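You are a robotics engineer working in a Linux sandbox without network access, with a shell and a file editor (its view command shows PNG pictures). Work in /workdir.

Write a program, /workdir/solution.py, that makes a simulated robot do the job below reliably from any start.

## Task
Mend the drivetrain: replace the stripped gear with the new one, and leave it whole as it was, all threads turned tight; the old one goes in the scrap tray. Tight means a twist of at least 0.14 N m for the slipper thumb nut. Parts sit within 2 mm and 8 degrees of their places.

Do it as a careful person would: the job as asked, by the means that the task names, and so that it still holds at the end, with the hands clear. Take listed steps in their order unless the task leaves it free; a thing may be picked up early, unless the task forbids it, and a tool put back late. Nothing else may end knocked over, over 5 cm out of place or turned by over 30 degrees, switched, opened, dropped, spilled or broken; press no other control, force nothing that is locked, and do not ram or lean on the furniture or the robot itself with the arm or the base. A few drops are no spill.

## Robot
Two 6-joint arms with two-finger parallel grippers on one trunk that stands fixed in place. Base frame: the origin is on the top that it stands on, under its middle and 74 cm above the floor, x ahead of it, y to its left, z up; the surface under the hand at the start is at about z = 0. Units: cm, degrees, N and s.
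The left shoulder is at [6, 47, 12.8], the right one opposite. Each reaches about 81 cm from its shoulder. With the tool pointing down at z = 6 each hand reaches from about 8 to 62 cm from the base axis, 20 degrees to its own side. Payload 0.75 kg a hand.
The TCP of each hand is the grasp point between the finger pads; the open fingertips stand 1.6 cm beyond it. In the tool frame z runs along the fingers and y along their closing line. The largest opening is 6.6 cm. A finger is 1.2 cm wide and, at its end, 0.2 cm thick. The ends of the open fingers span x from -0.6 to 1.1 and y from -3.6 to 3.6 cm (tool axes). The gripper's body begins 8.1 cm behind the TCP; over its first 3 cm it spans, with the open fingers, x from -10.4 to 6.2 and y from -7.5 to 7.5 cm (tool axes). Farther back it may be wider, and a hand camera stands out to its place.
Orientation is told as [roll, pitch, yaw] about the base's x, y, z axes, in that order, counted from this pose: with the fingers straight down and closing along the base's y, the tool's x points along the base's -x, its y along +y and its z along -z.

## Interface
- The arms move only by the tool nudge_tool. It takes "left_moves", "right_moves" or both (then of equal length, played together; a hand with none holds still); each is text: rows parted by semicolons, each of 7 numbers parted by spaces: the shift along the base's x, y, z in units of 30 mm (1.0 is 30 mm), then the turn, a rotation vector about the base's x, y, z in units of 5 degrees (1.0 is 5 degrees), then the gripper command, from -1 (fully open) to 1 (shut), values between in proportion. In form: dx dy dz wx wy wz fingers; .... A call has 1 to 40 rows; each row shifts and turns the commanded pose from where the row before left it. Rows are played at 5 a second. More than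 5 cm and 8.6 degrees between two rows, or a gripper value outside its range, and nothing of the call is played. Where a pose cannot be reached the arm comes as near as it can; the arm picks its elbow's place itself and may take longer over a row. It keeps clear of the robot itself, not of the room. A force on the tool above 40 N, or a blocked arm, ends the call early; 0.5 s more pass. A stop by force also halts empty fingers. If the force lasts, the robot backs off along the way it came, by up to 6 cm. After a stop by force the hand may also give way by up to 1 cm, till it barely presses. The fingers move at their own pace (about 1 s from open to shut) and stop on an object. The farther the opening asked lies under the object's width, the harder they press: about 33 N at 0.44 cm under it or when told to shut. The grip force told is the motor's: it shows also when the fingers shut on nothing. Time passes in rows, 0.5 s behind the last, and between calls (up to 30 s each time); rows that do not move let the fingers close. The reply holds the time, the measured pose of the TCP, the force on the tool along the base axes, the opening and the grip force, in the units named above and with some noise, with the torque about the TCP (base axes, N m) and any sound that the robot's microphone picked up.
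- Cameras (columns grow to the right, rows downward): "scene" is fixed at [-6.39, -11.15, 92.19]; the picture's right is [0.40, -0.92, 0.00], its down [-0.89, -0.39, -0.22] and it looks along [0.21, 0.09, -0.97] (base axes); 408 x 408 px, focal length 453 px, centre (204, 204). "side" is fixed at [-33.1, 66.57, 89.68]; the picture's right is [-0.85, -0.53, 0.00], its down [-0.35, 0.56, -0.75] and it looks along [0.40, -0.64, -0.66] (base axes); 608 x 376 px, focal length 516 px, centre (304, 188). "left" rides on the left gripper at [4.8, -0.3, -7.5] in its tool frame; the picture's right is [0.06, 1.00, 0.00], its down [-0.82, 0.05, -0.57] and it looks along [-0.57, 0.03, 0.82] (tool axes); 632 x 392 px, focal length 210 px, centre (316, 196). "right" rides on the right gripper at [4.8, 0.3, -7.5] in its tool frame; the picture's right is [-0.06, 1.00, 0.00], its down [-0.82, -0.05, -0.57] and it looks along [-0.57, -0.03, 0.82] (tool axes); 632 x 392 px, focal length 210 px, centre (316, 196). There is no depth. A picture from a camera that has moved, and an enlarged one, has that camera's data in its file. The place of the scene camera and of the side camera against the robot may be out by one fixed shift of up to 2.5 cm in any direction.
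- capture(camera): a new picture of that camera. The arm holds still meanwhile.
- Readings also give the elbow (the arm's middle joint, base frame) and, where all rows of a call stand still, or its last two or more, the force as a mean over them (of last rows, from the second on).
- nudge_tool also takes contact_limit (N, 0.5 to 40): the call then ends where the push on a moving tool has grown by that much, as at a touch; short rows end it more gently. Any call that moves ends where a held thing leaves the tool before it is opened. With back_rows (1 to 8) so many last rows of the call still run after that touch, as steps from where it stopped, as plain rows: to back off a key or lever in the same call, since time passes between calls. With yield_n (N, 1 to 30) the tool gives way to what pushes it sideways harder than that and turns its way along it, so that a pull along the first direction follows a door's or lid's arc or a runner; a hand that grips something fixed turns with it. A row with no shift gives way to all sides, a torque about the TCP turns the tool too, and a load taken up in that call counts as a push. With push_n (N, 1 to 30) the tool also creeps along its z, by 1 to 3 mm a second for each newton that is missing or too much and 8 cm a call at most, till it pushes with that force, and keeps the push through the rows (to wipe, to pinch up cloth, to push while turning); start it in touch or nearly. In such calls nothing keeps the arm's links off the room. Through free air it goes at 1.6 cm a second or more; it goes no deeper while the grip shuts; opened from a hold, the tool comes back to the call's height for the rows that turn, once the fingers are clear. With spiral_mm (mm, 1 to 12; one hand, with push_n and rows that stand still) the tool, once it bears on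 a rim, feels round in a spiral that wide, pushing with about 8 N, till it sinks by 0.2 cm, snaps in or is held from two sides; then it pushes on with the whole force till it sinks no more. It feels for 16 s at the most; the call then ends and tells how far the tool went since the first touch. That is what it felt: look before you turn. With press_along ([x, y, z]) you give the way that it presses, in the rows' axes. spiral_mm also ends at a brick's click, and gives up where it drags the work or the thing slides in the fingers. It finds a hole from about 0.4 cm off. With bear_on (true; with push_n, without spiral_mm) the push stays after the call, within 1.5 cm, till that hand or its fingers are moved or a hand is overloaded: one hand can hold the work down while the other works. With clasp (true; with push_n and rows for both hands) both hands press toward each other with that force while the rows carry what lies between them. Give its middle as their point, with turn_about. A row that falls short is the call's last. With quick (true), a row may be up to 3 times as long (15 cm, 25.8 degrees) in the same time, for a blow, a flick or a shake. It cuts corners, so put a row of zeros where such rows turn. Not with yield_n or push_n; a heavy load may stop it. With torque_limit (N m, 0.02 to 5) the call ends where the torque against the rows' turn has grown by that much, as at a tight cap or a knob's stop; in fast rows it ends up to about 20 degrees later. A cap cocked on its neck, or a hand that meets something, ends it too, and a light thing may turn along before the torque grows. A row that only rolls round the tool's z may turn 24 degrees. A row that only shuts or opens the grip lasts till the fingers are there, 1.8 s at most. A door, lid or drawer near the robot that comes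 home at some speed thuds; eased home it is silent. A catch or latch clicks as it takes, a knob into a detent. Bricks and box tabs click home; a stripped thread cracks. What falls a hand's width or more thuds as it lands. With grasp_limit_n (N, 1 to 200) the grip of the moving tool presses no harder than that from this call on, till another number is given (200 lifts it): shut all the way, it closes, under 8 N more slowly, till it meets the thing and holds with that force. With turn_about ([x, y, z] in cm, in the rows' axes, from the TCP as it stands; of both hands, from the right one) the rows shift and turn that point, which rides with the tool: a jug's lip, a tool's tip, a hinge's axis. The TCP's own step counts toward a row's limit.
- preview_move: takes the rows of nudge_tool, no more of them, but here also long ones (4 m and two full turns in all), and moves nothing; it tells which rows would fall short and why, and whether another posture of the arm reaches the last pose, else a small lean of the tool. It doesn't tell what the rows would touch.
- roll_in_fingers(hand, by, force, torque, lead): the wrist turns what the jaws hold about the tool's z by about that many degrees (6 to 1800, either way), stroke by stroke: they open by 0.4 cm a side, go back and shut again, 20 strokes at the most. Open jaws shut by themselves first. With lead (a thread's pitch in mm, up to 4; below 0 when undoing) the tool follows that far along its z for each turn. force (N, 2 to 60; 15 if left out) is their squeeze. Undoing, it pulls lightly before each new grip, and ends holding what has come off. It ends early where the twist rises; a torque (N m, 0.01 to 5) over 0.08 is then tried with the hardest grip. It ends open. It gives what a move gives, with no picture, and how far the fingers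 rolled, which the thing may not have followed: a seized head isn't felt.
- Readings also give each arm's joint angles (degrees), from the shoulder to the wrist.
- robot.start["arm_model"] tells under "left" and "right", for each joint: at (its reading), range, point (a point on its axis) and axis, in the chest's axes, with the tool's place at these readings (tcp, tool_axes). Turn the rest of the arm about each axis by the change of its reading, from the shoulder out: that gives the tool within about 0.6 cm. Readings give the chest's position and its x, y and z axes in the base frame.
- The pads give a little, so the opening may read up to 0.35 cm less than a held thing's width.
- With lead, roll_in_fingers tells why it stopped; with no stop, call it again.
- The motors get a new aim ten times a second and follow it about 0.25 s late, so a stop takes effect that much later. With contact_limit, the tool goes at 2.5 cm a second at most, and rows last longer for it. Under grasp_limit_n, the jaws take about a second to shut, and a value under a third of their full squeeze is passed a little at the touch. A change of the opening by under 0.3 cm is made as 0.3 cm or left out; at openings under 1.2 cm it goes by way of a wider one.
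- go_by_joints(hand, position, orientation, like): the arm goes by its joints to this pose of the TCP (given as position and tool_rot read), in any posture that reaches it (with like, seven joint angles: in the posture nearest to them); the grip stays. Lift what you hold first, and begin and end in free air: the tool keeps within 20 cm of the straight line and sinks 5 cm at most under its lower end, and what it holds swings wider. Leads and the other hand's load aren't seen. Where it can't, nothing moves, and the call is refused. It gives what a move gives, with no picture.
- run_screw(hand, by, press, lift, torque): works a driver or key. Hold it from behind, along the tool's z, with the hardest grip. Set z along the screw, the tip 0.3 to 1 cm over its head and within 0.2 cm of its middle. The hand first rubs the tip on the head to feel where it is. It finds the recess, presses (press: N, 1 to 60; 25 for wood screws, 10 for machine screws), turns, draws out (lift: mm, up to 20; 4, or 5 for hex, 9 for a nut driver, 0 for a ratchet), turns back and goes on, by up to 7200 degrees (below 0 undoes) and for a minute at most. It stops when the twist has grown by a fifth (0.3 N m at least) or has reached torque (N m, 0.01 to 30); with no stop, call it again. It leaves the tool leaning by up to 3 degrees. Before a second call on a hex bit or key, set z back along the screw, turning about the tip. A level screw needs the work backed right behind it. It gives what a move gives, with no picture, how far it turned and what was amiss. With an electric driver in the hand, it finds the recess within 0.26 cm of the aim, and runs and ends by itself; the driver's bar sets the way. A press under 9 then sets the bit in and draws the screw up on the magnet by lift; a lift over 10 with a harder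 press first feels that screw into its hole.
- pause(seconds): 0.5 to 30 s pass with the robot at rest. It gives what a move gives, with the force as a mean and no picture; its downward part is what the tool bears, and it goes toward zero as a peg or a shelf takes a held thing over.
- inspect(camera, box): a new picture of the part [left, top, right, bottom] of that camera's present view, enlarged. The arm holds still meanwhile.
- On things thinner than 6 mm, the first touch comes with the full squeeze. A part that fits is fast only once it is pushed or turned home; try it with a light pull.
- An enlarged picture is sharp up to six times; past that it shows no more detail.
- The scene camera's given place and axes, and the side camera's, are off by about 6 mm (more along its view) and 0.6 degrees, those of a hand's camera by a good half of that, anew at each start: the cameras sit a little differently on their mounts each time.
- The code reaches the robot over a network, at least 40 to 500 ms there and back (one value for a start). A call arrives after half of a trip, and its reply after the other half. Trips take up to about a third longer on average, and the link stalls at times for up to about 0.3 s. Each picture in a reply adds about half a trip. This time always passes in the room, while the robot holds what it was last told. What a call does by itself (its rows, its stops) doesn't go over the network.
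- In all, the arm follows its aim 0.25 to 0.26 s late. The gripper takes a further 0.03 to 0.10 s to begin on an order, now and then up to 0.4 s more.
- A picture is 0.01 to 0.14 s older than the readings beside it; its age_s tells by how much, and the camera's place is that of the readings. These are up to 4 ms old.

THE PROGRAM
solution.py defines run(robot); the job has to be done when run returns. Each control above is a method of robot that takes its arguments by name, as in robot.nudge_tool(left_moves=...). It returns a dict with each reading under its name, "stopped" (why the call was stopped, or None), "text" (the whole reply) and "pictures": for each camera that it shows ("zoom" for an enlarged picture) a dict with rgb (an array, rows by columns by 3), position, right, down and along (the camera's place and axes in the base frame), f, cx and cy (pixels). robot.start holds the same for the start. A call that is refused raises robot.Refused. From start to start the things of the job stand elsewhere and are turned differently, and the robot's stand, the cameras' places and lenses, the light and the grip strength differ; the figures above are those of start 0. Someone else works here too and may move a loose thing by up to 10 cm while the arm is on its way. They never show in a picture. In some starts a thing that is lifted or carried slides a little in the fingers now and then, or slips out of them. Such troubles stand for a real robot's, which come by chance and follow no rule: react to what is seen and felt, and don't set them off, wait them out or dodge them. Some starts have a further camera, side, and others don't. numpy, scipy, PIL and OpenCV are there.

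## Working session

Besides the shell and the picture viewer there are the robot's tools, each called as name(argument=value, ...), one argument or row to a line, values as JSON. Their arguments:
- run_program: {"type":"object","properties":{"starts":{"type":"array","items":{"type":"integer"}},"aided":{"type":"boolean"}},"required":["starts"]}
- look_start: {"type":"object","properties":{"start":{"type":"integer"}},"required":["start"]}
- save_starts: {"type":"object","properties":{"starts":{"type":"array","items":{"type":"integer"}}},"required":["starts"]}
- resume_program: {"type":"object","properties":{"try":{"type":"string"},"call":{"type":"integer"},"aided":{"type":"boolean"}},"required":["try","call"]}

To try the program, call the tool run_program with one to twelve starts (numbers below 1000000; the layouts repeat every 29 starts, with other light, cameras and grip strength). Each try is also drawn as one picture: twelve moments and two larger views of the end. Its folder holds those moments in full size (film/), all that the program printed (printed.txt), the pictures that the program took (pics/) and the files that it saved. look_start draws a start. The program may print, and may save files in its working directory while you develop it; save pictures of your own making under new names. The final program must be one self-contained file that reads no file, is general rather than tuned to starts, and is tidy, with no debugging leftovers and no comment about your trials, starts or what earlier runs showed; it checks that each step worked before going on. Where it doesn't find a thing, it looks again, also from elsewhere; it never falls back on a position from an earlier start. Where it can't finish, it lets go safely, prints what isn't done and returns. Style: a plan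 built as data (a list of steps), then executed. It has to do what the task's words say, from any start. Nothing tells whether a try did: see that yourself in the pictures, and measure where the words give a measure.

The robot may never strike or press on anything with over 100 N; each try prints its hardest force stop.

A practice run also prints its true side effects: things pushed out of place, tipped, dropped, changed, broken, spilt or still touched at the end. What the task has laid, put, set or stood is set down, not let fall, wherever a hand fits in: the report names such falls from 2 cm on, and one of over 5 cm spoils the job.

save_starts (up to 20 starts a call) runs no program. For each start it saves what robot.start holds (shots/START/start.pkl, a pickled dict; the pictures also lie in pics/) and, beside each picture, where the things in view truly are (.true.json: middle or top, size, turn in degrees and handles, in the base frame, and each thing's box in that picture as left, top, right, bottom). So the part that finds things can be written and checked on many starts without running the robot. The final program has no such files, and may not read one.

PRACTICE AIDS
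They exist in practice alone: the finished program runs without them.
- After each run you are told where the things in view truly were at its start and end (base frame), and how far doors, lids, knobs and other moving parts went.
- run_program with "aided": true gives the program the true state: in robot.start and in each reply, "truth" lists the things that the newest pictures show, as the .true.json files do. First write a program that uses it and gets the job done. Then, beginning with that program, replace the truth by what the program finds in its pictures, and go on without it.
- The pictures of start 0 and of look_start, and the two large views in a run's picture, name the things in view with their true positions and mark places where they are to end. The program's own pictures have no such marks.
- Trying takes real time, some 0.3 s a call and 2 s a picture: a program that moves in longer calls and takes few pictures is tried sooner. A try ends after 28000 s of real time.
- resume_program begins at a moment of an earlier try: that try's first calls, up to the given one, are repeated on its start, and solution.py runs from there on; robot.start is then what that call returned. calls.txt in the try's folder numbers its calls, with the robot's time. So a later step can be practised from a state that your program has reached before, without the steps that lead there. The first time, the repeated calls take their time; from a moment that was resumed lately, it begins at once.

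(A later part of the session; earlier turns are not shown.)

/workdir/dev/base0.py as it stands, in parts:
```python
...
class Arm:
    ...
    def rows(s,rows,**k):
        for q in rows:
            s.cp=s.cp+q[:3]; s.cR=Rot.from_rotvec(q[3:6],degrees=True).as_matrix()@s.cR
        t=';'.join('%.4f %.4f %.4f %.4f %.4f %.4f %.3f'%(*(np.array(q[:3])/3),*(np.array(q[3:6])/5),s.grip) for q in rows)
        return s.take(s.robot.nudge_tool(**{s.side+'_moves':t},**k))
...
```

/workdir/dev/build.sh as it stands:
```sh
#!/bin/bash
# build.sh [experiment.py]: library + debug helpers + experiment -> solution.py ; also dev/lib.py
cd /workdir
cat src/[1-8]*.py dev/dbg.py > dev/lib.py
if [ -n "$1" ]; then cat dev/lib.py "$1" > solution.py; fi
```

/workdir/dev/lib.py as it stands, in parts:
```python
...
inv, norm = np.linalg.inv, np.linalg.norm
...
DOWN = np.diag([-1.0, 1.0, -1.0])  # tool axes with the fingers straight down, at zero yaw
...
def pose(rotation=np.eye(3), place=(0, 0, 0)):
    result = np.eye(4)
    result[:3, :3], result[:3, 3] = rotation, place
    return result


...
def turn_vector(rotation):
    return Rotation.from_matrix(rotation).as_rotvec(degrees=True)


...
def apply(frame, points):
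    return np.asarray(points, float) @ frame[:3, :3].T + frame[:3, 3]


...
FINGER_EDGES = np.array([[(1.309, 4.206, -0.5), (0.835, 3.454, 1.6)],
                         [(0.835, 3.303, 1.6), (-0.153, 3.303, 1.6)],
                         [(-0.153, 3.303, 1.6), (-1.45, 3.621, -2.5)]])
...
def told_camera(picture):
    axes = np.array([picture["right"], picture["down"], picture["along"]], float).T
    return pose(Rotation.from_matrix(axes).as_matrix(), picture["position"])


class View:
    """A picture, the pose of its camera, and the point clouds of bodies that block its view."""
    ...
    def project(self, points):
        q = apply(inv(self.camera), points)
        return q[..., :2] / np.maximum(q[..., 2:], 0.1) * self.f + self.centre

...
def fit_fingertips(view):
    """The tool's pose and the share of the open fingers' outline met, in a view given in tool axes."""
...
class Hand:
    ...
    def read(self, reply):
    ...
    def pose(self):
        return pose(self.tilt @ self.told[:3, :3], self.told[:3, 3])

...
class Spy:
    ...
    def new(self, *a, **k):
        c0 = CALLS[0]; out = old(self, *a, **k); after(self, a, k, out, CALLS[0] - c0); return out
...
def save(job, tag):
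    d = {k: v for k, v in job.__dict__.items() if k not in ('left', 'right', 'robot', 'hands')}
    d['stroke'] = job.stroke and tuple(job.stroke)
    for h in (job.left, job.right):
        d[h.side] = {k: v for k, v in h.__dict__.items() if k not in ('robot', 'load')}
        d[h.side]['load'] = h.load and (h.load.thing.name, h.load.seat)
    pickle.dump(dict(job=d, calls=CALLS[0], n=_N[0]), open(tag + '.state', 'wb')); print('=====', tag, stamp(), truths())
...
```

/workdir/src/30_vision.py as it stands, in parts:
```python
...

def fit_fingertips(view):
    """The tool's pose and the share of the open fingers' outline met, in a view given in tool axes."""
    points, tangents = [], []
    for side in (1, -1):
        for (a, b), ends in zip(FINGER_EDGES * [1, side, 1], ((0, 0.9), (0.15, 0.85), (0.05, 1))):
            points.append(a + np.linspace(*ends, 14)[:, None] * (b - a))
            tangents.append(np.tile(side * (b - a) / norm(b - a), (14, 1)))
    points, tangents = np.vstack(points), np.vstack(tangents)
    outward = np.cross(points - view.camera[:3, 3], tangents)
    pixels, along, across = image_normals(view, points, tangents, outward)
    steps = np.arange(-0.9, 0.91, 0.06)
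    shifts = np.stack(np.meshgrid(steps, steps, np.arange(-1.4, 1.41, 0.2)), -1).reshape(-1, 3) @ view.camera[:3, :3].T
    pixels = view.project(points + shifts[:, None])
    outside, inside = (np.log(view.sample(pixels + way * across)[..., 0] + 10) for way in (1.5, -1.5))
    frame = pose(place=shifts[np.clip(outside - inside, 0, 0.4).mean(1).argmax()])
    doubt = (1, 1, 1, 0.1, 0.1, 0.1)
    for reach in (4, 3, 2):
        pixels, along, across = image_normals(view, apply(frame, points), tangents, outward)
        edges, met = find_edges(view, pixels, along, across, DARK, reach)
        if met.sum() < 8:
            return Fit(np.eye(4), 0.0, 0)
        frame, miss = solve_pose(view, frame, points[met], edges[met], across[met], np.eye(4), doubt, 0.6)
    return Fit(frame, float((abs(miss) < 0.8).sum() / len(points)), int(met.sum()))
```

```bash
cd /workdir; cat src/60_job.py; cat src/70_plan.py; sed -n 1,137p src/30_vision.py
```

```text
# ------------------------------------------------------------------------------------------ the job

TURNING_HEIGHT = NUT_SEAT + 1.15  # the nut is pinched no lower, so that the fingertips clear the gear
LIGHT_GRIP, FIRM_GRIP = 3, 30  # N; the light one lifts the nut, but slides off before it lifts the motor unit
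TIGHT = 0.18  # N m; what the job asks for, and a margin for the noise of the reading
OFFSETS = [(0, 0), (0, 0)] + [tuple(0.12 * normal) for normal in circle(1, 6)[1]]  # aims at a fit, in turn

Stroke = namedtuple("Stroke", "lean first last")  # the hand's lean on the nut, and its least and greatest yaw


def gear_yaws(hand, motor):
    """The yaws at which both fingers on the fitted gear stay clear of the pinion, the clearest first."""
    yaws = [wrapped(yaw_of(motor) + half + off) for off in (0, -12, 12, -24, 24, -36, 36) for half in (0, 180)]
    return [yaw for yaw in yaws if abs(yaw - 30 * hand.sign) < 90]


def sits_at(place, height, within):
    """Whether a place in the motor unit's axes is on the shaft at that height."""
    return norm(place[:2]) < 0.4 and abs(place[2] - height) < within


class Repair(Bench):
    """The job's actions and checks.  An action can be begun anew from wherever a mishap has left the parts."""

    def __init__(self, robot):
        super().__init__(robot)
        self.stroke = None
        self.undone = 0.0  # turns of the nut from its seat, as the hand has counted them
        self.idle = []  # (yaw, twist) as read while the nut ran free
        self.gear_moved = self.threaded = self.tight = False

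    @property
    def motor(self):
        return self.at[MOTOR.name]

    # Getting ready

    def seat_cameras(self):
        for hand in self.hands:
            if not hand.camera_seated:
                self.travel(hand, (18, 22 * hand.sign, 23), (15 * len(hand.pictures) - 60) * hand.sign, 0)
                hand.pictures.append(self.robot.capture(camera=hand.side)["pictures"][hand.side])
                self.retire(hand)
                hand.seat_camera()

    def cameras_are_seated(self):
        return all(hand.camera_seated for hand in self.hands)

    def survey(self):
        """Finds the motor unit, the tray, and the leaflet that stands close behind them."""
        hand, overview = self.right, self.robot.capture(camera="scene")["pictures"]["scene"]
        self.find(hand, MOTOR)
        if not self.see(hand, TRAY):
            self.find(hand, TRAY)
        self.travel(hand, (26, -4, 24), 0, 0)
        near, within = self.motor[:2, 3] + (17, 0), (10, 20)
        for view in View(overview, told_camera(overview)), hand.look():
            leaflet = find_leaflet(view, near, within)
            if leaflet is not None:
                self.at[LEAFLET.name], near, within = leaflet, leaflet[:2, 3], (4, 3)

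    def things_are_found(self):
        return MOTOR.name in self.at and TRAY.name in self.at

    # Turning the nut

    def plan_stroke(self, motor):
        """A long turn of the right hand on the nut, at no more lean than that needs."""
        strokes, place = [], apply(motor, TURNING_HEIGHT * UP)
        for lean in FINE_LEANS:
            eases = {yaw: self.ease(self.right, Grip(place, yaw, lean)) for yaw in range(-90, 31, 5)}
            for least in (0.0, -0.4, -0.8):
                runs = [list(run) for easy, run in groupby(eases, lambda yaw: eases[yaw] > least) if easy]
                yaws = max(runs, key=len, default=[0])
                strokes.append((min(yaws[-1] - yaws[0], 85) - lean + 70 * least, Stroke(lean, yaws[0], yaws[-1])))
        self.stroke = max(strokes)[1]
        if self.stroke.last - self.stroke.first < 30:
            raise Trouble("the nut is out of reach")
        return self.stroke

    def nut_grip(self, motor, end):
        stroke = self.plan_stroke(motor)
        return Grip(apply(motor, TURNING_HEIGHT * UP), getattr(stroke, end), stroke.lean)

    def grip_fitted_nut(self, end, squeeze):
        """Grips the nut on the stud, with the hand at one end of its stroke."""
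        hand = self.right
        near = self.stroke and norm(hand.place - apply(self.motor, NUT_SEAT * UP)) < 4
        if near:
            hand.twist(getattr(self.stroke, end) - hand.yaw)
        if not (near and self.see(hand, MOTOR) and norm(self.motor[:2, 3] - hand.place[:2]) < 1.0):
            hand.set_gap(gap_for(NUT))
            self.approach(hand, MOTOR, lambda motor: self.nut_grip(motor, end), [(1.8, 0.15)])
        hand.go(reaching(apply(self.motor, TURNING_HEIGHT * UP), getattr(self.stroke, end), self.stroke.lean), 0.15)
        height = NUT_SEAT + PITCH * np.clip(self.undone, 0, THREAD_TURNS)
        self.grasp(hand, NUT, self.motor @ pose(place=height * UP), squeeze)

    def turn_nut(self, yaw, dip=0.15):
        """Turns the gripped nut till the hand has that yaw, dipping so much in a stroke; gives whether it got there."""
        start = self.right.yaw
        stopped = self.right.twist(yaw - start, dip * abs(yaw - start) / (self.stroke.last - self.stroke.first))
        self.undone += (self.right.yaw - start) / 360
        return not stopped

    def nut_comes_away(self):
        """Lifts the hand with a light grip: a free nut comes along, one on its thread stays behind."""
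        hand = self.right
        hand.set_gap(0, grasp_limit_n=LIGHT_GRIP)
        clear = hand.place[2] + NUT_HEIGHT + 0.4
        for height in (2.0, 0.7, 0.7, 0.7):
            if hand.holding and hand.place[2] < clear:
                hand.rise(height, 0.35)
        if hand.holding and hand.place[2] >= clear:
            hand.set_gap(0, grasp_limit_n=SQUEEZE)
            if hand.holding:
                return True
        self.let_go(hand)
        self.at[NUT.name] = self.motor @ pose(place=(NUT_SEAT + PITCH * THREAD_TURNS) * UP)
        return False

    # Taking apart

    def unscrew_nut(self):
        """Undoes the nut stroke by stroke.  Held by the nut, the hand also learns how its readings drift."""
        if self.undone > THREAD_TURNS - 1 and self.nut_is_off():
            return
        hand, limit, drifts = self.right, self.undone + 1.5 * THREAD_TURNS, []
        while self.undone < limit:
            self.grip_fitted_nut("first", FIRM_GRIP if self.undone < 0.5 else SQUEEZE)
            place, yaw = hand.place, hand.yaw
            if self.turn_nut(self.stroke.last):
                drifts.append((hand.place - place) / (hand.yaw - yaw))
                hand.drift = np.median(drifts, 0)
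            if self.undone < THREAD_TURNS - 1:
                self.let_go(hand)
            elif self.nut_comes_away():
                return

    def nut_is_off(self):
        if self.right.load:
            return self.check_load(self.right)
        return not sits_at(self.seen_on(self.right, NUT, MOTOR), STUD_TOP, 1.0)

    def pick_nut(self):
        hand, lean = self.right, self.plan_stroke(self.motor).lean
        self.pick(hand, NUT, lambda nut: self.easiest(
            hand, [[Grip(pinch_on(NUT, nut), -yaw, lean)] for yaw in YAWS], *AROUND))

    def set_nut_aside(self):
        if self.right.load or not self.nut_lies_aside():
            self.pick_nut()
            self.put_aside(self.right)

    def nut_lies_aside(self):
        if not self.see(self.right, NUT):
            self.find(self.right, NUT)
        return self.clearance([self.at[NUT.name][:3, 3]], *AROUND) > 2 and self.at[NUT.name][2, 3] < 2

    def lift_old_gear(self):
        hand, tray = self.right, apply(self.at[TRAY.name], UP)
        if self.gear_moved and self.old_gear_is_off():
            return

        def grip_on(motor):
            place = pinch_on(OLD_GEAR, motor) + GEAR_SEAT * UP
            return self.easiest(hand, [[Grip(place, yaw, lean), Grip(tray, -YAWS[0], lean)]
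                                       for yaw in gear_yaws(hand, motor) for lean in LEANS])

        hand.set_gap(WIDEST)
        self.approach(hand, MOTOR, grip_on, [(2.5, 0.2), (0, 0.15)])
        self.grasp(hand, OLD_GEAR, self.motor @ pose(place=GEAR_SEAT * UP))
        self.gear_moved = True
        hand.rise(2.4, 0.25)

    def old_gear_is_off(self):
        if self.right.load:
            return self.check_load(self.right) and self.height_on_shaft(self.right)[1] > STUD_TOP
        return not sits_at(self.seen_on(self.right, OLD_GEAR, MOTOR), GEAR_SEAT, 0.8)

    def scrap_old_gear(self):
        hand = self.right
        if not hand.load and self.old_gear_is_in_tray():
            return
        self.pick(hand, OLD_GEAR, lambda gear: self.easiest(
            hand, [[Grip(pinch_on(OLD_GEAR, gear), -yaw, lean)] for yaw in YAWS for lean in LEANS[3:]], *AROUND))
        tray = self.approach(hand, TRAY, lambda tray: self.easiest(
            hand, [[Grip(apply(tray, UP), -yaw, hand.lean)] for yaw in YAWS]), [(7, 0.6)])
        self.set_down(hand, apply(tray, TRAY_FLOOR * UP) + hand.pose[:3, 2] * [2, 2, 0])
        hand.rise(TRAVEL - hand.place[2], 2.0)

    def old_gear_is_in_tray(self):
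        place = self.seen_on(self.right, OLD_GEAR, TRAY)
        return abs(place[:2]).max() < 4.5 and place[2] < TRAY_FLOOR + 1.0

    # Putting together

    def over_shaft(self, hand, height, offset):
        """The hand's pose with the held part on the shaft's axis at that height, a bore square to the hub."""
        part, seat = hand.load
        yaw = yaw_of(hand.pose @ seat)
        yaw += 0 if part is NUT else wrapped(yaw_of(self.motor) - yaw, 60)
        return upright(apply(self.motor, (*offset, height)), yaw) @ inv(seat)

    def height_on_shaft(self, hand, offset=(0, 0)):
        """How far the held part's underside is beside the shaft's axis, and how high."""
        place = apply(inv(self.motor), (hand.pose @ hand.load.seat)[:3, 3])
        return norm(place[:2] - offset), place[2]

    def centre_on_shaft(self, hand, height, within, offset=(0, 0)):
        """Steers the held part onto the shaft's axis till a new look finds it that close."""
        for _ in range(4):
            hand.go(self.over_shaft(hand, height, offset), 0.8 * within, 0.5)
            if not (self.check_load(hand) and self.see(hand, MOTOR)):
                raise Trouble(f"the {hand.load.thing.name} and the motor unit do not both show")
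            beside, reached = self.height_on_shaft(hand, offset)
            if beside < within and abs(reached - height) < 0.25:
                break
        return self.over_shaft(hand, height, offset)

    def pick_new_gear(self):
        """Takes the new gear so that its bore will be square to the hub with the fingers clear of the pinion."""
        hand = self.left

        def grip_on(gear):
            offset, shaft = wrapped(yaw_of(gear) - yaw_of(self.motor), 60), apply(self.motor, NUT_SEAT * UP)
            return self.easiest(hand, [
                [Grip(pinch_on(NEW_GEAR, gear), yaw + offset + sixth, lean), Grip(shaft, yaw, lean)]
                for yaw in gear_yaws(hand, self.motor) for lean in FINE_LEANS for sixth in (0, -60, 60)], *AROUND)

        self.pick(hand, NEW_GEAR, grip_on)

    def fit_new_gear(self):
        hand = self.left
        self.retire(self.right)
        self.find(hand, MOTOR)
        if NEW_GEAR.name in self.at and self.new_gear_is_seated():
            return
        self.pick_new_gear()
        bore = yaw_of(hand.pose @ hand.load.seat) - hand.yaw

        def grip_on(motor):
            yaws = [wrapped(yaw_of(motor) - bore + sixth) for sixth in range(0, 360, 60)]
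            clear = sorted((yaw for yaw in yaws if abs(wrapped(yaw - yaw_of(motor), 180)) < 45), key=abs)
            return self.easiest(hand, [[Grip(apply(motor, NUT_SEAT * UP), yaw, hand.lean)] for yaw in clear])

        self.approach(hand, MOTOR, grip_on, [])
        self.check_load(hand)
        hand.go(self.over_shaft(hand, STUD_TOP + 2.0, (0, 0)), 0.5)
        self.centre_on_shaft(hand, STUD_TOP + 0.7, 0.15)
        for offset in OFFSETS:
            hand.sink(self.centre_on_shaft(hand, BOSS_TOP + 0.45, 0.06, offset), 2.0, relief=0.15)
            self.check_load(hand)
            if self.height_on_shaft(hand)[1] < GEAR_SEAT + 0.4:
                self.let_go(hand)
                return hand.rise(3.0, 0.75)
        raise Trouble("the new gear does not go onto the hub")

    def new_gear_is_seated(self):
        return sits_at(self.seen_on(self.left, NEW_GEAR, MOTOR), GEAR_SEAT, 0.3)

    def start_nut(self):
        hand = self.right
        self.retire(self.left)
        if not self.nut_rests_on_stud():
            self.pick_nut()
            self.approach(hand, MOTOR, lambda motor: self.nut_grip(motor, "last")._replace(lean=hand.lean), [])
            self.check_load(hand)
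        for offset in OFFSETS:
            if hand.load:
                self.centre_on_shaft(hand, STUD_TOP + 0.9, 0.15)
                hand.sink(self.centre_on_shaft(hand, STUD_TOP + 0.45, 0.06, offset), 1.0, relief=0.0)
            else:
                self.grip_fitted_nut("last", SQUEEZE)
            self.undone = THREAD_TURNS
            self.turn_nut(self.stroke.first, dip=0.3)
            self.threaded = not self.nut_comes_away()
            if self.threaded:
                return
            hand.twist(self.stroke.last - hand.yaw)
        raise Trouble("the nut does not catch its thread")

    def nut_rests_on_stud(self):
        last_seen = apply(inv(self.motor), self.at[NUT.name][:3, 3])
        return norm(last_seen[:2]) < 2 and sits_at(self.seen_on(self.right, NUT, MOTOR), STUD_TOP - 0.2, 0.5)

    def nut_is_threaded(self):
        return self.threaded and self.nut_rests_on_stud()

    def tighten_nut(self):
        """Turns the nut down by steps, till the twist has grown well above that of the idle turns."""
        hand, strain, limit = self.right, 0.0, min(self.undone, 0) - 2
        self.tight = False
        while self.undone > limit and not self.tight:
            near = self.undone < 0.6
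            self.grip_fitted_nut("last", FIRM_GRIP if near else SQUEEZE)
            usual = np.polyfit(*np.transpose(self.idle), 2) if len(self.idle) > 12 else None
            count = int(np.ceil((self.stroke.last - self.stroke.first) / (8 if near else 30)))
            for yaw in np.linspace(self.stroke.last, self.stroke.first, count + 1)[1:]:
                turned, twist = self.turn_nut(yaw), hand.reply["right_moment"][2]
                excess = 0.0 if usual is None else twist - np.polyval(usual, yaw)
                strain = max(0.0, 0.85 * strain + excess - 0.08)
                self.tight = strain > 0.35 and excess > TIGHT
                if self.tight or not turned:
                    break
                if not near:
                    self.idle.append((yaw, twist))
            self.let_go(hand)
        hand.rise(3.0)

    def nut_is_tight(self):
        return self.tight and sits_at(self.seen_on(self.right, NUT, MOTOR), NUT_SEAT, 0.2)

    # Ending, and mishaps

    def clear_hands(self):
        for hand in self.hands:
            if not self.is_retired(hand):
                self.retire(hand)

    def hands_are_clear(self):
        return all(map(self.is_retired, self.hands))

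    def empty_hands(self):
        """Leaves a held part on the shaft if it is on it, else on the bench, and lifts the hands clear."""
        for hand in self.hands:
            if hand.load:
                beside, height = self.height_on_shaft(hand)
                on_shaft = beside < 0.5 and height < (STUD_TOP + 0.1 if hand.load.thing is NUT else GEAR_SEAT + 0.4)
                if hand.holding and not on_shaft:
                    self.put_aside(hand)
                else:
                    self.let_go(hand)
            if hand.place[2] < TRAVEL - 1:
                hand.rise(TRAVEL - hand.place[2], 1.0)


# ----------------------------------------------------------------------------------------- the plan

Step = namedtuple("Step", "aim action check")

PLAN = [
    Step("find where the cameras sit on the hands", Repair.seat_cameras, Repair.cameras_are_seated),
    Step("find the motor unit and the scrap tray", Repair.survey, Repair.things_are_found),
    Step("unscrew the thumb nut", Repair.unscrew_nut, Repair.nut_is_off),
    Step("set the nut aside", Repair.set_nut_aside, Repair.nut_lies_aside),
    Step("lift the stripped gear off", Repair.lift_old_gear, Repair.old_gear_is_off),
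    Step("put the stripped gear in the scrap tray", Repair.scrap_old_gear, Repair.old_gear_is_in_tray),
    Step("fit the new gear", Repair.fit_new_gear, Repair.new_gear_is_seated),
    Step("start the nut on its thread", Repair.start_nut, Repair.nut_is_threaded),
    Step("turn the nut tight", Repair.tighten_nut, Repair.nut_is_tight),
    Step("take the hands clear", Repair.clear_hands, Repair.hands_are_clear),
]
ATTEMPTS = 4


def attempt(job, action, check=lambda job: True):
    """Runs an action and its check; gives what went wrong, or None."""
    try:
        action(job)
        return None if check(job) else "the check did not bear it out"
    except (Trouble, job.robot.Refused) as trouble:
        return str(trouble)


def carry_out(job, step):
    for _ in range(ATTEMPTS):
        mishap = attempt(job, step.action, step.check)
        if mishap is None:
            return True
        print(f"Trying to {step.aim}: {mishap}.")
        attempt(job, Repair.empty_hands)
    return False


def run(robot):
    job = Repair(robot)
    for index, step in enumerate(PLAN):
        if not carry_out(job, step):
            attempt(job, Repair.empty_hands)
            attempt(job, Repair.clear_hands)
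            print("Not done:", "; ".join(left.aim for left in PLAN[index:]) + ".")
            return
        print(f"Done: {step.aim}.")
# ------------------------------------------------------------------------------------------- vision

Fit = namedtuple("Fit", "pose share count")  # share of the visible outline that was met, and its points
MAP_CELL = 0.25


def told_camera(picture):
    axes = np.array([picture["right"], picture["down"], picture["along"]], float).T
    return pose(Rotation.from_matrix(axes).as_matrix(), picture["position"])


class View:
    """A picture, the pose of its camera, and the point clouds of bodies that block its view."""

    def __init__(self, picture, camera, blockers=()):
        self.rgb = np.asarray(picture["rgb"], np.float32)
        self.f, self.centre = float(picture["f"]), np.array([picture["cx"], picture["cy"]], float)
        self.camera, self.blockers = camera, list(blockers)

    def project(self, points):
        q = apply(inv(self.camera), points)
        return q[..., :2] / np.maximum(q[..., 2:], 0.1) * self.f + self.centre

    def sample(self, pixels):
        flat = (pixels.reshape(len(pixels), -1, 2) - 0.5).astype(np.float32)
        values = cv2.remap(self.rgb, flat, None, cv2.INTER_LINEAR, borderMode=cv2.BORDER_REPLICATE)
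        return values.reshape(pixels.shape[:-1] + (3,))

    def shows(self, pixels, blockers=(), margin=3):
        """Which pixels lie in the picture and clear of the blocking bodies."""
        height, width = self.rgb.shape[:2]
        mask = np.zeros((height, width), np.uint8)
        for cloud in self.blockers + list(blockers):
            hull = cv2.convexHull(np.clip(self.project(cloud), -9000, 9000).astype(np.int32))
            cv2.fillConvexPoly(mask, hull, 1)
            cv2.polylines(mask, [hull], True, 1, 2 * margin)
        u, v = pixels[..., 0], pixels[..., 1]
        inside = (u > margin) & (u < width - margin) & (v > margin) & (v < height - margin)
        return inside & (mask[np.clip(v, 0, height - 1).astype(int), np.clip(u, 0, width - 1).astype(int)] == 0)

    def from_above(self, middle, height, half_size):
        """The picture redrawn as a map of a level plane: colours, what is seen, and each cell's place."""
        steps = np.arange(-half_size, half_size + MAP_CELL / 2, MAP_CELL)
        x, y = np.meshgrid(middle[0] + steps, middle[1] + steps)
        places = np.dstack([x, y, np.full(x.shape, height)])
        pixels = self.project(places)
        return self.sample(pixels), self.shows(pixels, margin=1), places


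def cloud_of(prism, frame, widened=1.0):
    rings = [np.c_[prism.xy * widened, np.full(len(prism.xy), z)] for z in (prism.low, prism.high)]
    return apply(frame, np.vstack(rings))


def image_normals(view, points, tangents, outward):
    """Pixels of outline points, with the outline's unit tangent and outward normal in the picture."""
    pixels = view.project(points)
    along = view.project(points + 0.01 * tangents) - pixels
    along /= np.maximum(norm(along, axis=1, keepdims=True), 1e-9)
    across = np.c_[along[:, 1], -along[:, 0]]
    across *= np.sign(((view.project(points + 0.01 * outward) - pixels) * across).sum(1))[:, None]
    return pixels, along, across


def find_edges(view, pixels, along, across, colour, reach, teeth=0.0, own=None):
    """Searches across an outline for the steepest fall of a measure of colour."""
    offsets = np.arange(-reach - 2, reach + 2.01, 0.5)
    sideways = np.linspace(-1, 1, 9 if teeth else 3) * max(1.0, 0.55 * abs(teeth))
    grid = (pixels[:, None, None] + offsets[None, :, None, None] * across[:, None, None]
            + sideways[None, None, :, None] * along[:, None, None])
    mix = colour(view.sample(grid), own)
    profile = mix.max(2) if teeth > 0 else mix.min(2) if teeth < 0 else mix.mean(2)
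    fall = -gaussian_filter1d(profile, 1.5, axis=1, order=1)[:, 3:-3]
    best = fall.argmax(1)
    peak = np.clip(best, 1, fall.shape[1] - 2)
    a, b, c = (fall[np.arange(len(pixels)), peak + k] for k in (-1, 0, 1))
    offset = offsets[3:-3][peak] + 0.25 * (a - c) / np.minimum(a - 2 * b + c, -1e-6)
    return pixels + offset[:, None] * across, (best == peak) & (b > 2.0)


def match_outline(view, shape, frame, reach):
    """For the visible outline of a shape: its points, the edges found for them, the edges' normals."""
    eye = apply(inv(frame), view.camera[:3, 3])
    top = view.project(apply(frame, np.c_[0.65 * shape[0].xy, np.full(len(shape[0].xy), shape[0].high)]))
    own, matches = np.median(view.sample(top), 0), []
    for prism in shape:
        if prism.colour is None:
            continue
        near = ((eye[:2] - prism.xy) * prism.normals).sum(1) > 0
        points = np.c_[prism.xy, np.where(near, prism.low, prism.high)]
        outward = np.c_[prism.normals, np.zeros(len(points))] @ frame[:3, :3].T
        pixels, along, across = image_normals(view, apply(frame, points), np.cross(frame[:3, 2], outward), outward)
        above = [cloud_of(other, frame) for other in shape
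                 if other.low >= prism.high - 0.01 and other.high > other.low + 0.1]
        keep = view.shows(pixels, above) & ~(near & (prism.face == "far"))
        if keep.any():
            teeth = prism.teeth * view.f / norm(eye - points[0])
            edges, met = find_edges(view, pixels[keep], along[keep], across[keep], prism.colour, reach, teeth, own)
            matches.append((points[keep], edges, across[keep], met))
    return [np.concatenate(column) for column in zip(*matches)]


def solve_pose(view, frame, points, edges, normals, guess, doubt, scale):
    """Robust least squares on the distances to the edges, held to the guess within the given doubt."""
    pivot = points.mean(0)

    def moved(base, x):
        return base @ pose(place=pivot) @ pose(turn(x[3:]), x[:3]) @ pose(place=-pivot)

    def misses(candidate):
        return ((view.project(apply(candidate, points)) - edges) * normals).sum(1)

    stiffness = np.diag(1 / np.square(doubt))
    for _ in range(6):
        miss = misses(frame)
        slope = np.array([(misses(moved(frame, 1e-3 * axis)) - miss) * 1e3 for axis in np.eye(6)]).T
        weighted = slope.T / (1 + (miss / scale) ** 2)
        drift = inv(guess) @ frame
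        drift = np.r_[apply(drift, pivot) - pivot, turn_vector(drift[:3, :3])]
        frame = moved(frame, -np.linalg.solve(weighted @ slope + stiffness, weighted @ miss + stiffness @ drift))
    return frame, misses(frame)


def fit_shape(view, shape, guess, reach, doubt=(1, 1, 1, 4, 4, 10)):
    """Fits a shape to the picture's edges, from a guess that is up to reach (cm) off."""
    depth = norm(apply(guess, [0, 0, shape[0].high]) - view.camera[:3, 3])
    frame, pixels = guess, max(3.0, reach * view.f / depth)
    for pixels in list(np.geomspace(pixels, 3.0, 5)) + [3.0]:
        match = match_outline(view, shape, frame, pixels)
        if not match or match[3].sum() < 8:
            return Fit(guess, 0.0, 0)
        points, edges, normals, met = match
        frame, miss = solve_pose(view, frame, points[met], edges[met], normals[met], guess, doubt, pixels / 5)
    count = int((abs(miss) < max(1.2, 0.02 * view.f / depth)).sum())
    return Fit(frame, count / len(met), count)
```

```bash
cd /workdir; python3 -c "
from PIL import Image
import numpy as np
ns=['000','002','005','012']
ims=[Image.open(f'runs/041_start3010/pics/{n}_left.png').convert('RGB') for n in ns]
W,H=ims[0].size
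o=Image.new('RGB',(2*W,2*H))
for i,im in enumerate(ims): o.paste(im,((i%2)*W,(i//2)*H))
o.save('/tmp/v.png')"
```

```text
(no output)
```

View /tmp/v.png

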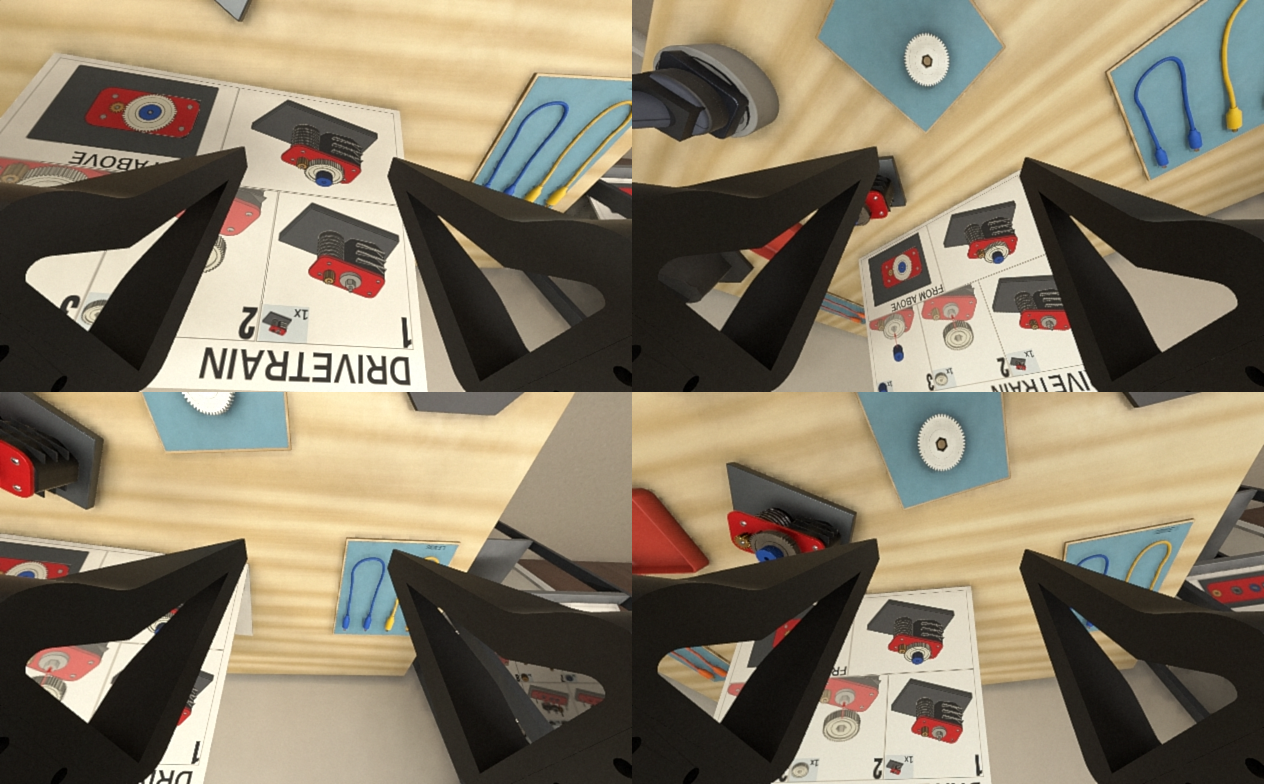

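```bash
cd /workdir; dev/build.sh; grep -n "FINGER_EDGES\|FINGER_ROOT\|^DARK\|def DARK" -A3 src/20_shapes.py | head -40; cat runs/041_start3010/pics/000_left.json; echo; cat runs/041_start3010/pics/002_left.json; echo; head -30 runs/041_start3010/calls.txt; ls dev shots | head -80
```

```text
88:FINGER_EDGES = np.array([[(1.309, 4.206, -0.5), (0.835, 3.454, 1.6)],
89-                         [(0.835, 3.303, 1.6), (-0.153, 3.303, 1.6)],
90-                         [(-0.153, 3.303, 1.6), (-1.45, 3.621, -2.5)]])
91:FINGER_ROOT = np.array([(2.3, 6.4, -4.5), (-1.9, 3.3, -4.5), (-1.9, 6.4, -4.5)])
92-
93-# What the hand must not run into: boxes in each thing's own axes, and points on the hand's hull.
94-Box = namedtuple("Box", "middle half_size")
{"position": [28.84, 10.42, 30.65], "right": [-0.0533, 0.9984, 0.0139], "down": [0.8227, 0.036, 0.5674], "along": [0.566, 0.0417, -0.8233], "f": 209.9, "cx": 316.0, "cy": 196.0, "age_s": 0.042}
{"position": [14.53, 25.3, 32.05], "right": [0.6655, 0.7462, -0.0137], "down": [0.6174, -0.5402, 0.5718], "along": [0.4193, -0.3891, -0.8202], "f": 209.9, "cx": 316.0, "cy": 196.0, "age_s": 0.025}
1 2.5 s nudge_tool
2 3.0 s capture
3 5.6 s nudge_tool
4 6.0 s capture
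5 8.9 s nudge_tool
6 9.4 s capture
7 12.0 s nudge_tool
8 12.4 s capture
9 14.8 s nudge_tool
10 15.3 s capture
11 17.5 s nudge_tool
12 18.1 s capture
13 20.4 s nudge_tool
14 20.9 s capture
15 23.1 s nudge_tool
16 23.6 s capture
17 26.1 s nudge_tool
18 26.6 s capture
19 29.2 s nudge_tool
20 29.8 s capture
dev:
ba1.py
ba2.py
base0.py
build.sh
c1.py
c2.py
c3.py
c4.py
common.py
dbg.py
ds.py
e.py
e1.py
e2.py
e3.py
f1.py
f2.py
ik.py
j1.py
l1.py
l2.py
l3.py
lay.py
lib.py
m.png
mont.py
p1.py
plot.py
q.py
s1.py
scenes0.png
scenes1.png
sl.py
sum.sh
t1.py
t2.py
t3.py
t4.py
t5.py
t6.py
tab.py
trk0.py
vis0.py

shots:
0
1
10
11
12
13
14
15
16
17
18
19
2
20
21
22
23
24
25
26
27
28
29
3
30
31
32
33
34
35
36
37
38
39
```

```bash
cd /workdir; cat > dev/q.py <<'EOF'
exec(open('dev/lib.py').read())
import json, glob, pickle, sys
from PIL import Image
def load(p):
    d=json.load(open(p[:-4]+'.json')); d['rgb']=np.array(Image.open(p).convert('RGB')); return d
st=pickle.load(open('shots/0/start.pkl','rb'))
def mount_of(st,side):
    turned = Rotation.from_euler("xyz", st[side + "_tool_rot"], degrees=True).as_matrix()
    told = pose(turned @ DOWN, st[side + "_position"])
    return inv(told) @ told_camera(st['pictures'][side])
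M={s:mount_of(st,s) for s in ('left','right')}
if __name__=='__main__':
    ps=[load(p) for p in sorted(glob.glob('runs/041_start3010/pics/*_left.png'))]
    for n in range(1,len(ps)+1):
        b=np.max([p['rgb'] for p in ps[:n]],0)
        v=View(dict(ps[0],rgb=b),M['left'])
        f=fit_fingertips(v)
        print(n,f.share,f.count,f.pose[:3,3].round(2),turn_vector(f.pose[:3,:3]).round(2))
    b=np.max([p['rgb'] for p in ps[:3]],0)
    v=View(dict(ps[0],rgb=b),M['left']); f=fit_fingertips(v)
    S=4
    im=cv2.resize(b,None,fx=S,fy=S,interpolation=cv2.INTER_CUBIC)
    for side in (1,-1):
        for a,bb in FINGER_EDGES*[1,side,1]:
            p=v.project(apply(f.pose,np.array([a,bb])))*S
            cv2.line(im,tuple(p[0].astype(int)),tuple(p[1].astype(int)),(255,0,0),1)
    Image.fromarray(im[120*S:330*S,140*S:490*S]).save('/tmp/v.png')
EOF
python3 dev/q.py
```

```text
1 0.6904761904761905 84 [ 0.25  0.02 -0.41] [-0.12  0.    0.16]
2 0.6547619047619048 84 [ 0.25  0.02 -0.42] [-0.12  0.    0.15]
3 0.6547619047619048 84 [ 0.25  0.02 -0.42] [-0.13  0.    0.16]
4 0.6428571428571429 84 [ 0.26  0.02 -0.42] [-0.13  0.    0.16]
5 0.6428571428571429 84 [ 0.25  0.02 -0.42] [-0.13  0.    0.16]
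6 0.6547619047619048 84 [ 0.26  0.02 -0.42] [-0.13  0.    0.16]
7 0.6547619047619048 84 [ 0.26  0.02 -0.42] [-0.13  0.    0.16]
8 0.6547619047619048 84 [ 0.26  0.02 -0.42] [-0.13  0.    0.16]
9 0.6547619047619048 84 [ 0.26  0.02 -0.42] [-0.13  0.    0.16]
```

View /tmp/v.png

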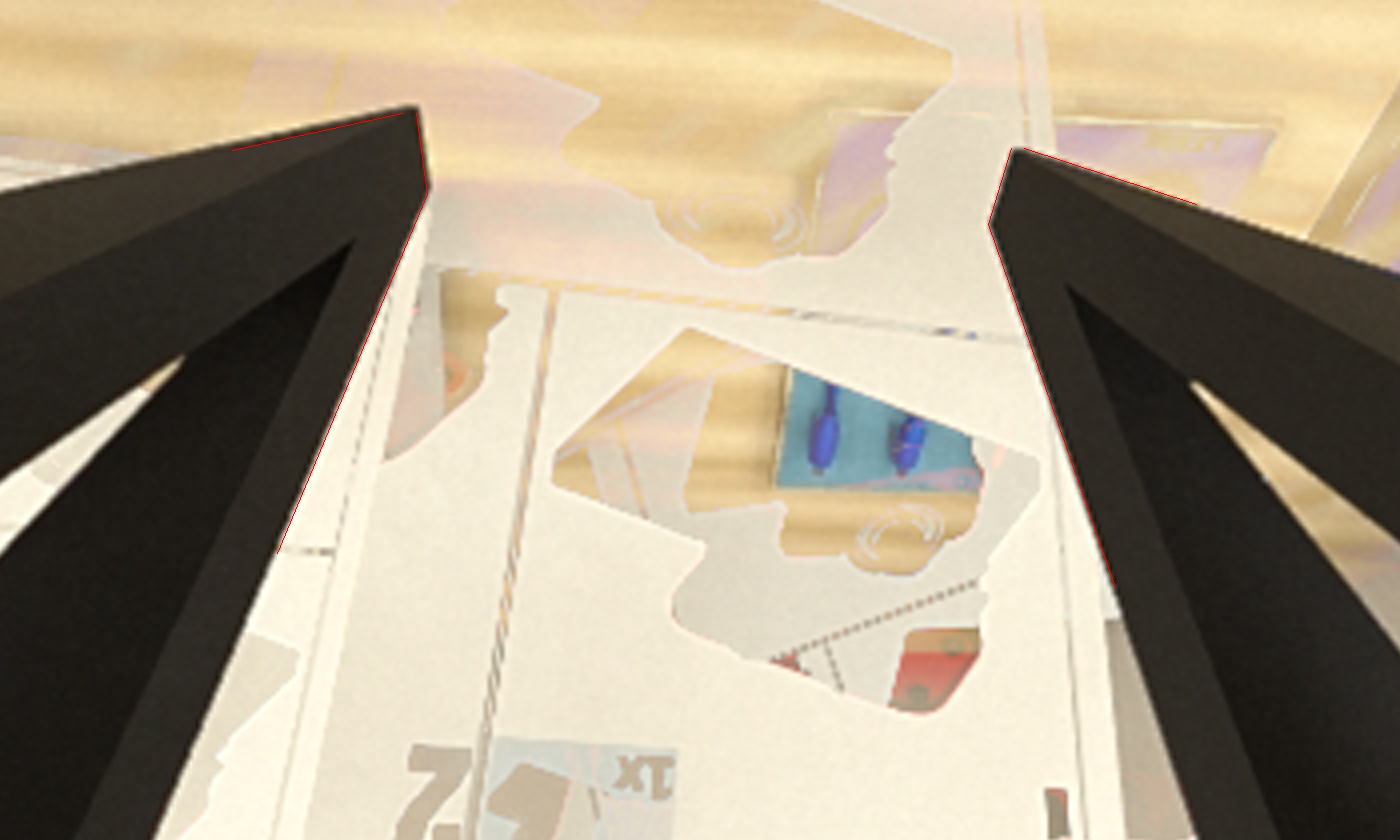

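```bash
cd /workdir; cat > dev/q2.py <<'EOF'
exec(open('dev/q.py').read().split("if __name__")[0])
import os, inspect as _i
src=open('src/30_vision.py').read()
body=src[src.index('def fit_fingertips'):]; body=body[:body.index('\n\n\n')]
def variant(doubt):
    g=dict(globals()); exec(body.replace('(1, 1, 1, 0.1, 0.1, 0.1)',repr(doubt)).replace('int(met.sum()))','float(np.sqrt((miss**2).mean())))'),g); return g['fit_fingertips']
V={'0.1':variant((1,1,1,.1,.1,.1)),'0.2':variant((1,1,1,.2,.2,.2)),'0.35':variant((.4,.4,.4,.35,.35,.35)),'1':variant((1,1,1,1,1,1))}
seen=set(); rows=[]
for d in sorted(glob.glob('runs/0[34]*_start*'),reverse=True):
    s=d.split('start')[1]
    if s in seen: continue
    ok=True
    for side in ('left','right'):
        fs=sorted(glob.glob(d+f'/pics/*_{side}.png'))[:3]
        if len(fs)<3 or int(os.path.basename(fs[2])[:3])>12: ok=False; continue
        ps=[load(p) for p in fs]
        v=View(dict(ps[0],rgb=np.max([p['rgb'] for p in ps],0)),M[side])
        r=[]
        for k,fn in V.items():
            f=fn(v); r.append(np.r_[f.share,f.count,f.pose[:3,3],turn_vector(f.pose[:3,:3])])
        rows.append((s,side,np.array(r)))
    if ok: seen.add(s)
pickle.dump(rows,open('/tmp/rows.pkl','wb'))
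A=np.array([r[2] for r in rows]); print(len(A))
np.set_printoptions(precision=2,suppress=True,linewidth=200)
for i,k in enumerate(V):
    print(k,'share low',np.sort(A[:,i,0])[:8],'rms',A[:,i,1].mean().round(2),A[:,i,1].max().round(2))
    for side in ('left','right'):
        m=np.array([r[1]==side for r in rows])
        print('   ',side,'mean',A[m,i,2:].mean(0),'sd',A[m,i,2:].std(0))
for j in np.argsort(A[:,0,0])[:6]:
    print(rows[j][0],rows[j][1]); print(A[j])
EOF
python3 dev/q2.py
```

```text
148
0.1 share low [0.65 0.83 0.92 0.95 0.95 0.96 0.96 0.96] rms 0.21 0.82
    left mean [ 0.03 -0.04 -0.03 -0.03  0.01  0.07] sd [0.3  0.21 0.34 0.05 0.01 0.06]
    right mean [ 0.11  0.02 -0.06  0.    0.01 -0.01] sd [0.23 0.22 0.34 0.05 0.01 0.07]
0.2 share low [0.95 0.96 0.96 0.96 0.98 0.99 0.99 0.99] rms 0.15 0.28
    left mean [ 0.03 -0.04 -0.03 -0.04  0.03  0.14] sd [0.3  0.21 0.34 0.1  0.03 0.13]
    right mean [ 0.11  0.01 -0.06  0.    0.04 -0.02] sd [0.23 0.21 0.34 0.1  0.04 0.13]
0.35 share low [0.95 0.96 0.98 0.98 0.99 0.99 0.99 0.99] rms 0.12 0.26
    left mean [ 0.03 -0.04 -0.03 -0.    0.06  0.21] sd [0.3  0.21 0.34 0.14 0.07 0.17]
    right mean [ 0.11  0.01 -0.06 -0.    0.09 -0.03] sd [0.23 0.21 0.34 0.14 0.09 0.16]
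1 share low [0.96 0.98 0.98 0.98 0.99 0.99 0.99 0.99] rms 0.09 0.28
    left mean [ 0.03 -0.03 -0.03  0.1   0.15  0.3 ] sd [0.3  0.2  0.34 0.21 0.17 0.21]
    right mean [ 0.11  0.01 -0.06 -0.02  0.22 -0.05] sd [0.23 0.21 0.34 0.2  0.23 0.2 ]
3010 left
[[ 0.65  0.82  0.25  0.02 -0.42 -0.13  0.    0.16]
 [ 1.    0.23  0.27  0.03 -0.38 -0.33  0.03  0.53]
 [ 1.    0.1   0.27  0.03 -0.38 -0.36  0.07  0.66]
 [ 1.    0.06  0.27  0.04 -0.38 -0.31  0.17  0.75]]
1008 left
[[ 0.83  0.52  0.31  0.43 -0.11 -0.13  0.    0.17]
 [ 1.    0.18  0.32  0.43 -0.09 -0.26  0.03  0.42]
 [ 1.    0.1   0.32  0.44 -0.09 -0.29  0.06  0.51]
 [ 1.    0.07  0.32  0.44 -0.1  -0.26  0.13  0.58]]
1012 left
[[ 0.92  0.44 -0.1   0.13 -0.1  -0.11  0.    0.15]
 [ 1.    0.22 -0.09  0.13 -0.1  -0.19  0.01  0.38]
 [ 1.    0.14 -0.09  0.14 -0.1  -0.15  0.02  0.53]
 [ 1.    0.1  -0.09  0.14 -0.1   0.03  0.03  0.72]]
2007 right
[[ 0.95  0.33  0.37  0.18 -0.11 -0.06  0.01  0.05]
 [ 0.96  0.28  0.37  0.18 -0.11 -0.16  0.06  0.06]
 [ 0.98  0.24  0.37  0.18 -0.11 -0.31  0.16  0.  ]
 [ 0.98  0.19  0.37  0.17 -0.11 -0.57  0.44 -0.15]]
15 right
[[ 0.95  0.3   0.27 -0.02 -0.09  0.02  0.01 -0.05]
 [ 0.96  0.28  0.27 -0.02 -0.09  0.01  0.05 -0.09]
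 [ 0.96  0.26  0.27 -0.02 -0.09 -0.03  0.12 -0.14]
 [ 0.98  0.24  0.28 -0.02 -0.1  -0.13  0.32 -0.23]]
1013 left
[[ 0.96  0.3   0.12 -0.54 -0.38  0.08  0.02 -0.08]
 [ 0.99  0.23  0.12 -0.54 -0.38  0.17  0.07 -0.11]
 [ 1.    0.17  0.12 -0.54 -0.37  0.31  0.2  -0.06]
 [ 1.    0.09  0.12 -0.53 -0.38  0.55  0.52  0.08]]
```

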